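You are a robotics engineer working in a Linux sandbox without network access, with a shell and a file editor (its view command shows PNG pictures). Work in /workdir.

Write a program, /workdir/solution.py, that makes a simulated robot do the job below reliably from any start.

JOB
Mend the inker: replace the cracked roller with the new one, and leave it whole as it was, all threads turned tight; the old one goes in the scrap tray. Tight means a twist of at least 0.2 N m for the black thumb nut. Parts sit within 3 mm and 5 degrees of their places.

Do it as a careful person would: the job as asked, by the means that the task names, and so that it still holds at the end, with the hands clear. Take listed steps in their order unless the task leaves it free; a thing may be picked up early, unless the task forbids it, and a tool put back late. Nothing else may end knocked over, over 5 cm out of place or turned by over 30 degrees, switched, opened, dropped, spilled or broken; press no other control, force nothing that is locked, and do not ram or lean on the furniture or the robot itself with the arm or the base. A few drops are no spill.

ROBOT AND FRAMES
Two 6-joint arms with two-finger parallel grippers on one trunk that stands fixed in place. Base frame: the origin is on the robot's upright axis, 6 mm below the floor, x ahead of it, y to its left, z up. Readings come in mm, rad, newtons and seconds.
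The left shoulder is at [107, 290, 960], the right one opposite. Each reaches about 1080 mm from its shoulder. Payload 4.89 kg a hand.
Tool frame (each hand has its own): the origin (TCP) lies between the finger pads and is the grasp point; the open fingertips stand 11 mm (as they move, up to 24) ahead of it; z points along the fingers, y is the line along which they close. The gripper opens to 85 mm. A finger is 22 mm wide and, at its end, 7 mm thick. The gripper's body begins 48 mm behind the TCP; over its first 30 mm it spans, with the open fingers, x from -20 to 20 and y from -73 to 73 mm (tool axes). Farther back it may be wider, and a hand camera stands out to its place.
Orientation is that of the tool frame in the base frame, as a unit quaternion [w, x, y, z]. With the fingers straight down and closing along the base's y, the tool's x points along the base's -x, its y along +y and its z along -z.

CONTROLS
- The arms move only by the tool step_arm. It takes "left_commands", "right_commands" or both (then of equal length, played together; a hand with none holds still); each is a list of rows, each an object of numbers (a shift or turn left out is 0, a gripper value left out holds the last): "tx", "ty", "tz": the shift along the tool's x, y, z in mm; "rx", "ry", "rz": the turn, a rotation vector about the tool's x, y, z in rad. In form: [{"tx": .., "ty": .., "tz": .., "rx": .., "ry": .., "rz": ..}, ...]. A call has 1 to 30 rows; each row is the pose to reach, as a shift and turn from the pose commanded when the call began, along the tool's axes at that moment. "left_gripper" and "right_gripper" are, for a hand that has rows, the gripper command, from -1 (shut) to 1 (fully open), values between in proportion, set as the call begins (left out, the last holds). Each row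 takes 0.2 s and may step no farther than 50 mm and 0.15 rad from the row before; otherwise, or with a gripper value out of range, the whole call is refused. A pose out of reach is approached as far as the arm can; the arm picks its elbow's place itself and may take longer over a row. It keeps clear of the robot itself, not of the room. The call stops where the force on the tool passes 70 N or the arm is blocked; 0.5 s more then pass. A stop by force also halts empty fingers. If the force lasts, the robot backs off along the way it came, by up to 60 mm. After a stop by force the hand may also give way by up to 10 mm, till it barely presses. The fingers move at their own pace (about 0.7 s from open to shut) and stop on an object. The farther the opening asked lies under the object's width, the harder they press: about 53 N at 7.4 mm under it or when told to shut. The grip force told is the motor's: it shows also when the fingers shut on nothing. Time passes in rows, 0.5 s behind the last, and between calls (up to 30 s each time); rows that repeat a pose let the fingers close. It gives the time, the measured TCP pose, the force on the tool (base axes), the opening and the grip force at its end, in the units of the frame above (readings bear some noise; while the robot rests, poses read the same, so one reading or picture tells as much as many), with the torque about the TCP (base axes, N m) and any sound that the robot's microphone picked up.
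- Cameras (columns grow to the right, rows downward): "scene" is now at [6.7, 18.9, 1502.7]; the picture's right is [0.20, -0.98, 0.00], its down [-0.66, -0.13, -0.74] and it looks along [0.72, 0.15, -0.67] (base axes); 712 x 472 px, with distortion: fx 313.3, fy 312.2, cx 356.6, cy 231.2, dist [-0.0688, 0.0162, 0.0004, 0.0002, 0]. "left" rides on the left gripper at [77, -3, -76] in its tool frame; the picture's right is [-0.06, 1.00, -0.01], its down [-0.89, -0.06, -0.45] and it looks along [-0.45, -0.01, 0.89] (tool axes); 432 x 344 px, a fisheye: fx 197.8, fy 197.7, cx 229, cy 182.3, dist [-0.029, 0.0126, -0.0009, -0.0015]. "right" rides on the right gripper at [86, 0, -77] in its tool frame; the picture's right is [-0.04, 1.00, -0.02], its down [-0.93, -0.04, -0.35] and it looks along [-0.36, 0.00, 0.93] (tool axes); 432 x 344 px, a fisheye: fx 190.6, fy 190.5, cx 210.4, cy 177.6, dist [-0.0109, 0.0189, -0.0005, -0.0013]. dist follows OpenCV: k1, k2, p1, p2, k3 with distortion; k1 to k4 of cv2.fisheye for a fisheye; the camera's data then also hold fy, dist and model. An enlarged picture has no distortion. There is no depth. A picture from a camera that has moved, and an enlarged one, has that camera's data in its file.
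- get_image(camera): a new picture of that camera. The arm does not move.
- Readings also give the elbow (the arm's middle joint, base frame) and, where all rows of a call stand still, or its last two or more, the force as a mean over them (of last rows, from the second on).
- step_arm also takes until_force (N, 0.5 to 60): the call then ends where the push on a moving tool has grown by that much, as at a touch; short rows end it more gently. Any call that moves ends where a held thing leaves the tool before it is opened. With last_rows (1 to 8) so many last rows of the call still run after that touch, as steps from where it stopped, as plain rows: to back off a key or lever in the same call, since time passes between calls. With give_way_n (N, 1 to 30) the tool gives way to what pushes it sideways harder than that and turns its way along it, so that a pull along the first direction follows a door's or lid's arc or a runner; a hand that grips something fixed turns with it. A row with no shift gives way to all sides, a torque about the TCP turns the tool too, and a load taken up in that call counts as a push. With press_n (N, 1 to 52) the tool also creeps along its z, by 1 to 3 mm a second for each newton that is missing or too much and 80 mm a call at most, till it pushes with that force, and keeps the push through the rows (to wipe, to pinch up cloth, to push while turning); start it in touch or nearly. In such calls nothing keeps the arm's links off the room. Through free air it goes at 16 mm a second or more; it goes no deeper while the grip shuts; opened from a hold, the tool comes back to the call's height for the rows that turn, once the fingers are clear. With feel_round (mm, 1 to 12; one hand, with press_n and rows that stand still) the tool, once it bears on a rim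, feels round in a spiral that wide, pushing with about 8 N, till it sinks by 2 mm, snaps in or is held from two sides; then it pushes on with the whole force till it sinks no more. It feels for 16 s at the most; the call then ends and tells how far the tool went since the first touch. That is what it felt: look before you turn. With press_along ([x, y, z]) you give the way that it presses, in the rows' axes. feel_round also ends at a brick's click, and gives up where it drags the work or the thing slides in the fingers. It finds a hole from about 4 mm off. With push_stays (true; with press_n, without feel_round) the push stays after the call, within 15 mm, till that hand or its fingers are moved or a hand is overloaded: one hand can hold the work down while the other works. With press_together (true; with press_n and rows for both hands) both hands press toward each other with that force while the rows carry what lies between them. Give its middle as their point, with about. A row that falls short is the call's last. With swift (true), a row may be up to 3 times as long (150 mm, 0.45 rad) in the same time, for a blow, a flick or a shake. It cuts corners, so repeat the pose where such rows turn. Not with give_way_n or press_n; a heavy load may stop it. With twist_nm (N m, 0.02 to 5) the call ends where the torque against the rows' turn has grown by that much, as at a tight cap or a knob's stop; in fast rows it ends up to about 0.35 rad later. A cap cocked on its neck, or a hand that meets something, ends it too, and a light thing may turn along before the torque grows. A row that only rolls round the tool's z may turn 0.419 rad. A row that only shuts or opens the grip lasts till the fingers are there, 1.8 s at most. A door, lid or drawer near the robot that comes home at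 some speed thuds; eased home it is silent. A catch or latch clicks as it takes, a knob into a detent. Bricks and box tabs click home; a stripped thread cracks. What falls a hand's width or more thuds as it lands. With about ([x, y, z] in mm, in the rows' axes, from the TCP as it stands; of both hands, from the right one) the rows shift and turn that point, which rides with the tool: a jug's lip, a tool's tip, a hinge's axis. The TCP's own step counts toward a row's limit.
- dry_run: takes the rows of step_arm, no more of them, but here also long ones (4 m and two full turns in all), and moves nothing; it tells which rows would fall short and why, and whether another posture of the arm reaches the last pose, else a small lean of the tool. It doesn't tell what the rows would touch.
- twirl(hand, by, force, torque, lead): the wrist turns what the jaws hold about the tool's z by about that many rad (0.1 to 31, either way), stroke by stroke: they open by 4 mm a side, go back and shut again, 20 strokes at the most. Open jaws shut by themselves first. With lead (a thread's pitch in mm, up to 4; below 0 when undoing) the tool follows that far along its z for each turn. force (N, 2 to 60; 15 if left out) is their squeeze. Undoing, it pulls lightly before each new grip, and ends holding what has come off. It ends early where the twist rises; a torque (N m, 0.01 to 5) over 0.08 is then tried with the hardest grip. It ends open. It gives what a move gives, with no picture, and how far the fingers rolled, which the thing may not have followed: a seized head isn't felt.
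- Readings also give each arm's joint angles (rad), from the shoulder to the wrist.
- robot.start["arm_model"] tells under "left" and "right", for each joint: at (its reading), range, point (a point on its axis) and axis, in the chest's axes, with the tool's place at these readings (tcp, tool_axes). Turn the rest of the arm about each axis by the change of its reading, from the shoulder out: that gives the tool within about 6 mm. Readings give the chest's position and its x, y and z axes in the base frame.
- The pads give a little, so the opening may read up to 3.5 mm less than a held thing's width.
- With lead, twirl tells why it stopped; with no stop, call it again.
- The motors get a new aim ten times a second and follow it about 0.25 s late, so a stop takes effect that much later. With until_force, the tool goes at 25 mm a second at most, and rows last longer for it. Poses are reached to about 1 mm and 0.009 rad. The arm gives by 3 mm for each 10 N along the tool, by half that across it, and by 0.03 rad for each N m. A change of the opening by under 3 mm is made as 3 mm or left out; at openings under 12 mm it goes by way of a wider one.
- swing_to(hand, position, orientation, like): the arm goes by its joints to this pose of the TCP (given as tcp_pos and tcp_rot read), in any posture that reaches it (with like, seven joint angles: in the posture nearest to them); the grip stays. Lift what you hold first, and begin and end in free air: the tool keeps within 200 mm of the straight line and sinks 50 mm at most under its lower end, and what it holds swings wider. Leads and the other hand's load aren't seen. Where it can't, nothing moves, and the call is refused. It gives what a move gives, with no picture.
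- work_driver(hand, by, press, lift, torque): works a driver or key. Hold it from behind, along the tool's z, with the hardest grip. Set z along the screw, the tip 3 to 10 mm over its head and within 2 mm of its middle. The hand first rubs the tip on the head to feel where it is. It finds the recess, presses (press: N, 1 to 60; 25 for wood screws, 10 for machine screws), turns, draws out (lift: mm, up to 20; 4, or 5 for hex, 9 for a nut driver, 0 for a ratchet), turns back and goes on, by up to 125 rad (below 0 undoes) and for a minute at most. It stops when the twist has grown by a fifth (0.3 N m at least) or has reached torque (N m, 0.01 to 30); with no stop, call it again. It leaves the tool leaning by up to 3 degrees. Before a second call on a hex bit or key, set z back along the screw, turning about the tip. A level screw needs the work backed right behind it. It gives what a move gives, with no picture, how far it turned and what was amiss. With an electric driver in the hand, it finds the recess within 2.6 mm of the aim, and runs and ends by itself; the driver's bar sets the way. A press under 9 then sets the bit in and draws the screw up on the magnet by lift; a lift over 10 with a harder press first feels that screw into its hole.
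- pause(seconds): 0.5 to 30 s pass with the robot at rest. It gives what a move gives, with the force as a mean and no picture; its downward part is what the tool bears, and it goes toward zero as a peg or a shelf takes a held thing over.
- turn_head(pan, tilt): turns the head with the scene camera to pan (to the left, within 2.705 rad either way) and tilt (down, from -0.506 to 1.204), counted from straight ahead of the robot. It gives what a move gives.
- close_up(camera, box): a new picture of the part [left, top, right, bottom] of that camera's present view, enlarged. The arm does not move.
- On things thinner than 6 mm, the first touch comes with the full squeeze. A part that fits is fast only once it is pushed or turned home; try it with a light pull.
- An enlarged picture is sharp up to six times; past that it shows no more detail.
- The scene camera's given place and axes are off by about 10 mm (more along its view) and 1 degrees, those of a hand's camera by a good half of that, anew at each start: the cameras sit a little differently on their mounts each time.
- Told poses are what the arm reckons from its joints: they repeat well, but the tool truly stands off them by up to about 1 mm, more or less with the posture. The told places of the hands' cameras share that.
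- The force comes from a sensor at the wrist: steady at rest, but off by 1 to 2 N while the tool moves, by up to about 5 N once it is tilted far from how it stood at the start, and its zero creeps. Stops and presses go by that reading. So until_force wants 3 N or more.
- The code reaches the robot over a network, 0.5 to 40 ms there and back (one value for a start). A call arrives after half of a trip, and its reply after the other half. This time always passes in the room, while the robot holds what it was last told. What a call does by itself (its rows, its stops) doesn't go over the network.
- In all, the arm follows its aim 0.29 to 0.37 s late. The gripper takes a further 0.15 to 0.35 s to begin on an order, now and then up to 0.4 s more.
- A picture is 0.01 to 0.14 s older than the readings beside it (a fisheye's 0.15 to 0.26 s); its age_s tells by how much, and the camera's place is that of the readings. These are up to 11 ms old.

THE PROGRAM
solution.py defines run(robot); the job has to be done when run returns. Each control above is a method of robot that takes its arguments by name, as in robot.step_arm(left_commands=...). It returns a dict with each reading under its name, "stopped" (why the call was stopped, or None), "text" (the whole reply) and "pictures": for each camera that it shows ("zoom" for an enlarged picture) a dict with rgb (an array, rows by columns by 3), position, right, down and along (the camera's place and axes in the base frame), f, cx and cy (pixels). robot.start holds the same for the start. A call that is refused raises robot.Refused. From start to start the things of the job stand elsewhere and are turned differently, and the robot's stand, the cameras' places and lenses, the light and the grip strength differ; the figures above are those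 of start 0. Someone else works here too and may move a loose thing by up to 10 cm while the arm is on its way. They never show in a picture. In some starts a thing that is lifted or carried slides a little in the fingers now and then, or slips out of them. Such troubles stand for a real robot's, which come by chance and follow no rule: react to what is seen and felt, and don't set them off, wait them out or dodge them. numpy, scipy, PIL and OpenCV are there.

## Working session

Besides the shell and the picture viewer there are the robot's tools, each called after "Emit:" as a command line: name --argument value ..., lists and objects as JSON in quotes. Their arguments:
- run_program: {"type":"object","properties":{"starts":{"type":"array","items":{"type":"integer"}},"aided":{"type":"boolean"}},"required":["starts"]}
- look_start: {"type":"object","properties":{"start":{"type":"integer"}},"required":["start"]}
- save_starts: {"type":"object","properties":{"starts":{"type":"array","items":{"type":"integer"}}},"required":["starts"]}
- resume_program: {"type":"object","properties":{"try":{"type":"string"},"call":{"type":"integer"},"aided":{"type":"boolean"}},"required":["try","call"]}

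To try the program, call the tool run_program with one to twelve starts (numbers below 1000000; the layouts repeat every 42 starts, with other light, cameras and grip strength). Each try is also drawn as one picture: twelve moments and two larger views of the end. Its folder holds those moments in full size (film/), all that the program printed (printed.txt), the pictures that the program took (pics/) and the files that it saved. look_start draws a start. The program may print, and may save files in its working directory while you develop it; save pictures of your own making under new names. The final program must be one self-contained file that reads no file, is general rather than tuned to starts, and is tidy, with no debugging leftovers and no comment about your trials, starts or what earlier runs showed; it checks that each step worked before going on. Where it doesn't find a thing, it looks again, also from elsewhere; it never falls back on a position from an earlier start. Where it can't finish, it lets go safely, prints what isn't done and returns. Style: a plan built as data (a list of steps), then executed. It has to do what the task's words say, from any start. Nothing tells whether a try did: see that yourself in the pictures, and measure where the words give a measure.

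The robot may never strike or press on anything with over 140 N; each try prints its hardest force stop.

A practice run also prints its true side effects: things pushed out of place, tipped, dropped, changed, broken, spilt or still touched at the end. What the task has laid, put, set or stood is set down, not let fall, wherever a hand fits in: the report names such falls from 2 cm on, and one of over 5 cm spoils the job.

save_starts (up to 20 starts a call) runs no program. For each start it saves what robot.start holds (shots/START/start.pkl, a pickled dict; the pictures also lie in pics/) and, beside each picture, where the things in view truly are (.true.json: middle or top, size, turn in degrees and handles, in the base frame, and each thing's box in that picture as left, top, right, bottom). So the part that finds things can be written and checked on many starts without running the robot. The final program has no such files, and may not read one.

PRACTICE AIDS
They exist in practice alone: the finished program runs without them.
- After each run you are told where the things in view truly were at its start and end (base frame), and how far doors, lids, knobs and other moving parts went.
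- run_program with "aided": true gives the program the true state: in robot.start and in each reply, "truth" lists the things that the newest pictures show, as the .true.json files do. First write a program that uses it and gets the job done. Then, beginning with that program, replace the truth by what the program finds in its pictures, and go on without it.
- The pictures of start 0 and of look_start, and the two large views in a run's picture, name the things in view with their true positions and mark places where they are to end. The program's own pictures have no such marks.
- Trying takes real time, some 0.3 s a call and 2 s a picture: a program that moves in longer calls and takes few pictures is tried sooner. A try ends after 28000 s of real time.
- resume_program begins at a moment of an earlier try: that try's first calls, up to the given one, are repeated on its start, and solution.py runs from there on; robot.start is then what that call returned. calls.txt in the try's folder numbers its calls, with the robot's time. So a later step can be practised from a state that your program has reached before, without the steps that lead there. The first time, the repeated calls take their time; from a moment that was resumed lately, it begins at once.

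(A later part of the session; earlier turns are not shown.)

View /workdir/runs/044_start242/film.png

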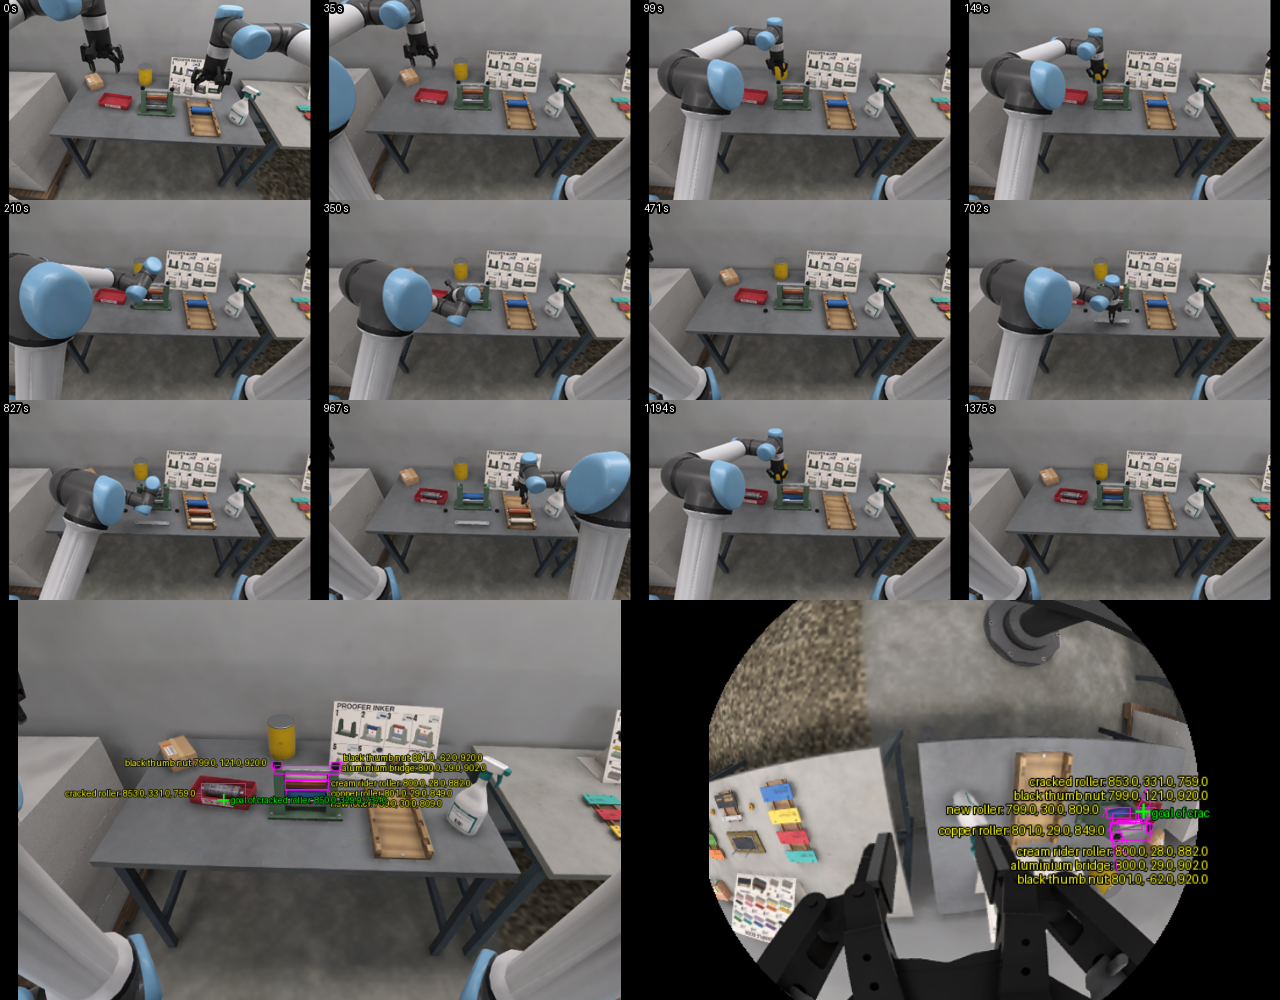

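```bash
cd /workdir && cmp solution.py runs/044_start242/solution.py && echo "identical to the tried file"; python3 - <<'EOF'
import ast,builtins,re
src=open('solution.py').read(); t=ast.parse(src)
defs=set(dir(builtins))
for n in ast.walk(t):
    if isinstance(n,(ast.FunctionDef,ast.ClassDef)): defs.add(n.name)
    elif isinstance(n,ast.Name) and isinstance(n.ctx,ast.Store): defs.add(n.id)
    elif isinstance(n,ast.arg): defs.add(n.arg)
    elif isinstance(n,ast.alias): defs.add(n.asname or n.name)
    elif isinstance(n,ast.ExceptHandler) and n.name: defs.add(n.name)
print('undefined',{n.id for n in ast.walk(t) if isinstance(n,ast.Name) and n.id not in defs})
print('unused',[d for d in defs-set(dir(builtins)) if len(re.findall(r'\b'+re.escape(d)+r'\b',src))==1])
EOF
grep -c Mishap runs/044_start*/printed.txt | tr '\n' ' '; echo; tail -n 14 runs/044_start245/calls.txt | cut -c1-200
```

```text
identical to the tried file
undefined set()
unused []
runs/044_start240/printed.txt:0 runs/044_start241/printed.txt:0 runs/044_start242/printed.txt:5 runs/044_start243/printed.txt:0 runs/044_start244/printed.txt:1 runs/044_start245/printed.txt:1 runs/044_start246/printed.txt:0 runs/044_start247/printed.txt:0 runs/044_start248/printed.txt:1 runs/044_start249/printed.txt:0 runs/044_start250/printed.txt:1 runs/044_start251/printed.txt:0 
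514 1121.8 s step_arm
515 1122.8 s step_arm
516 1123.9 s step_arm
517 1125.0 s step_arm
518 1126.1 s step_arm
519 1127.2 s step_arm
520 1128.3 s step_arm
521 1129.4 s step_arm
522 1130.5 s step_arm
523 1131.8 s step_arm
524 1133.7 s step_arm
525 1134.7 s pause
526 1134.7 s close_up
527 1139.9 s step_arm
```

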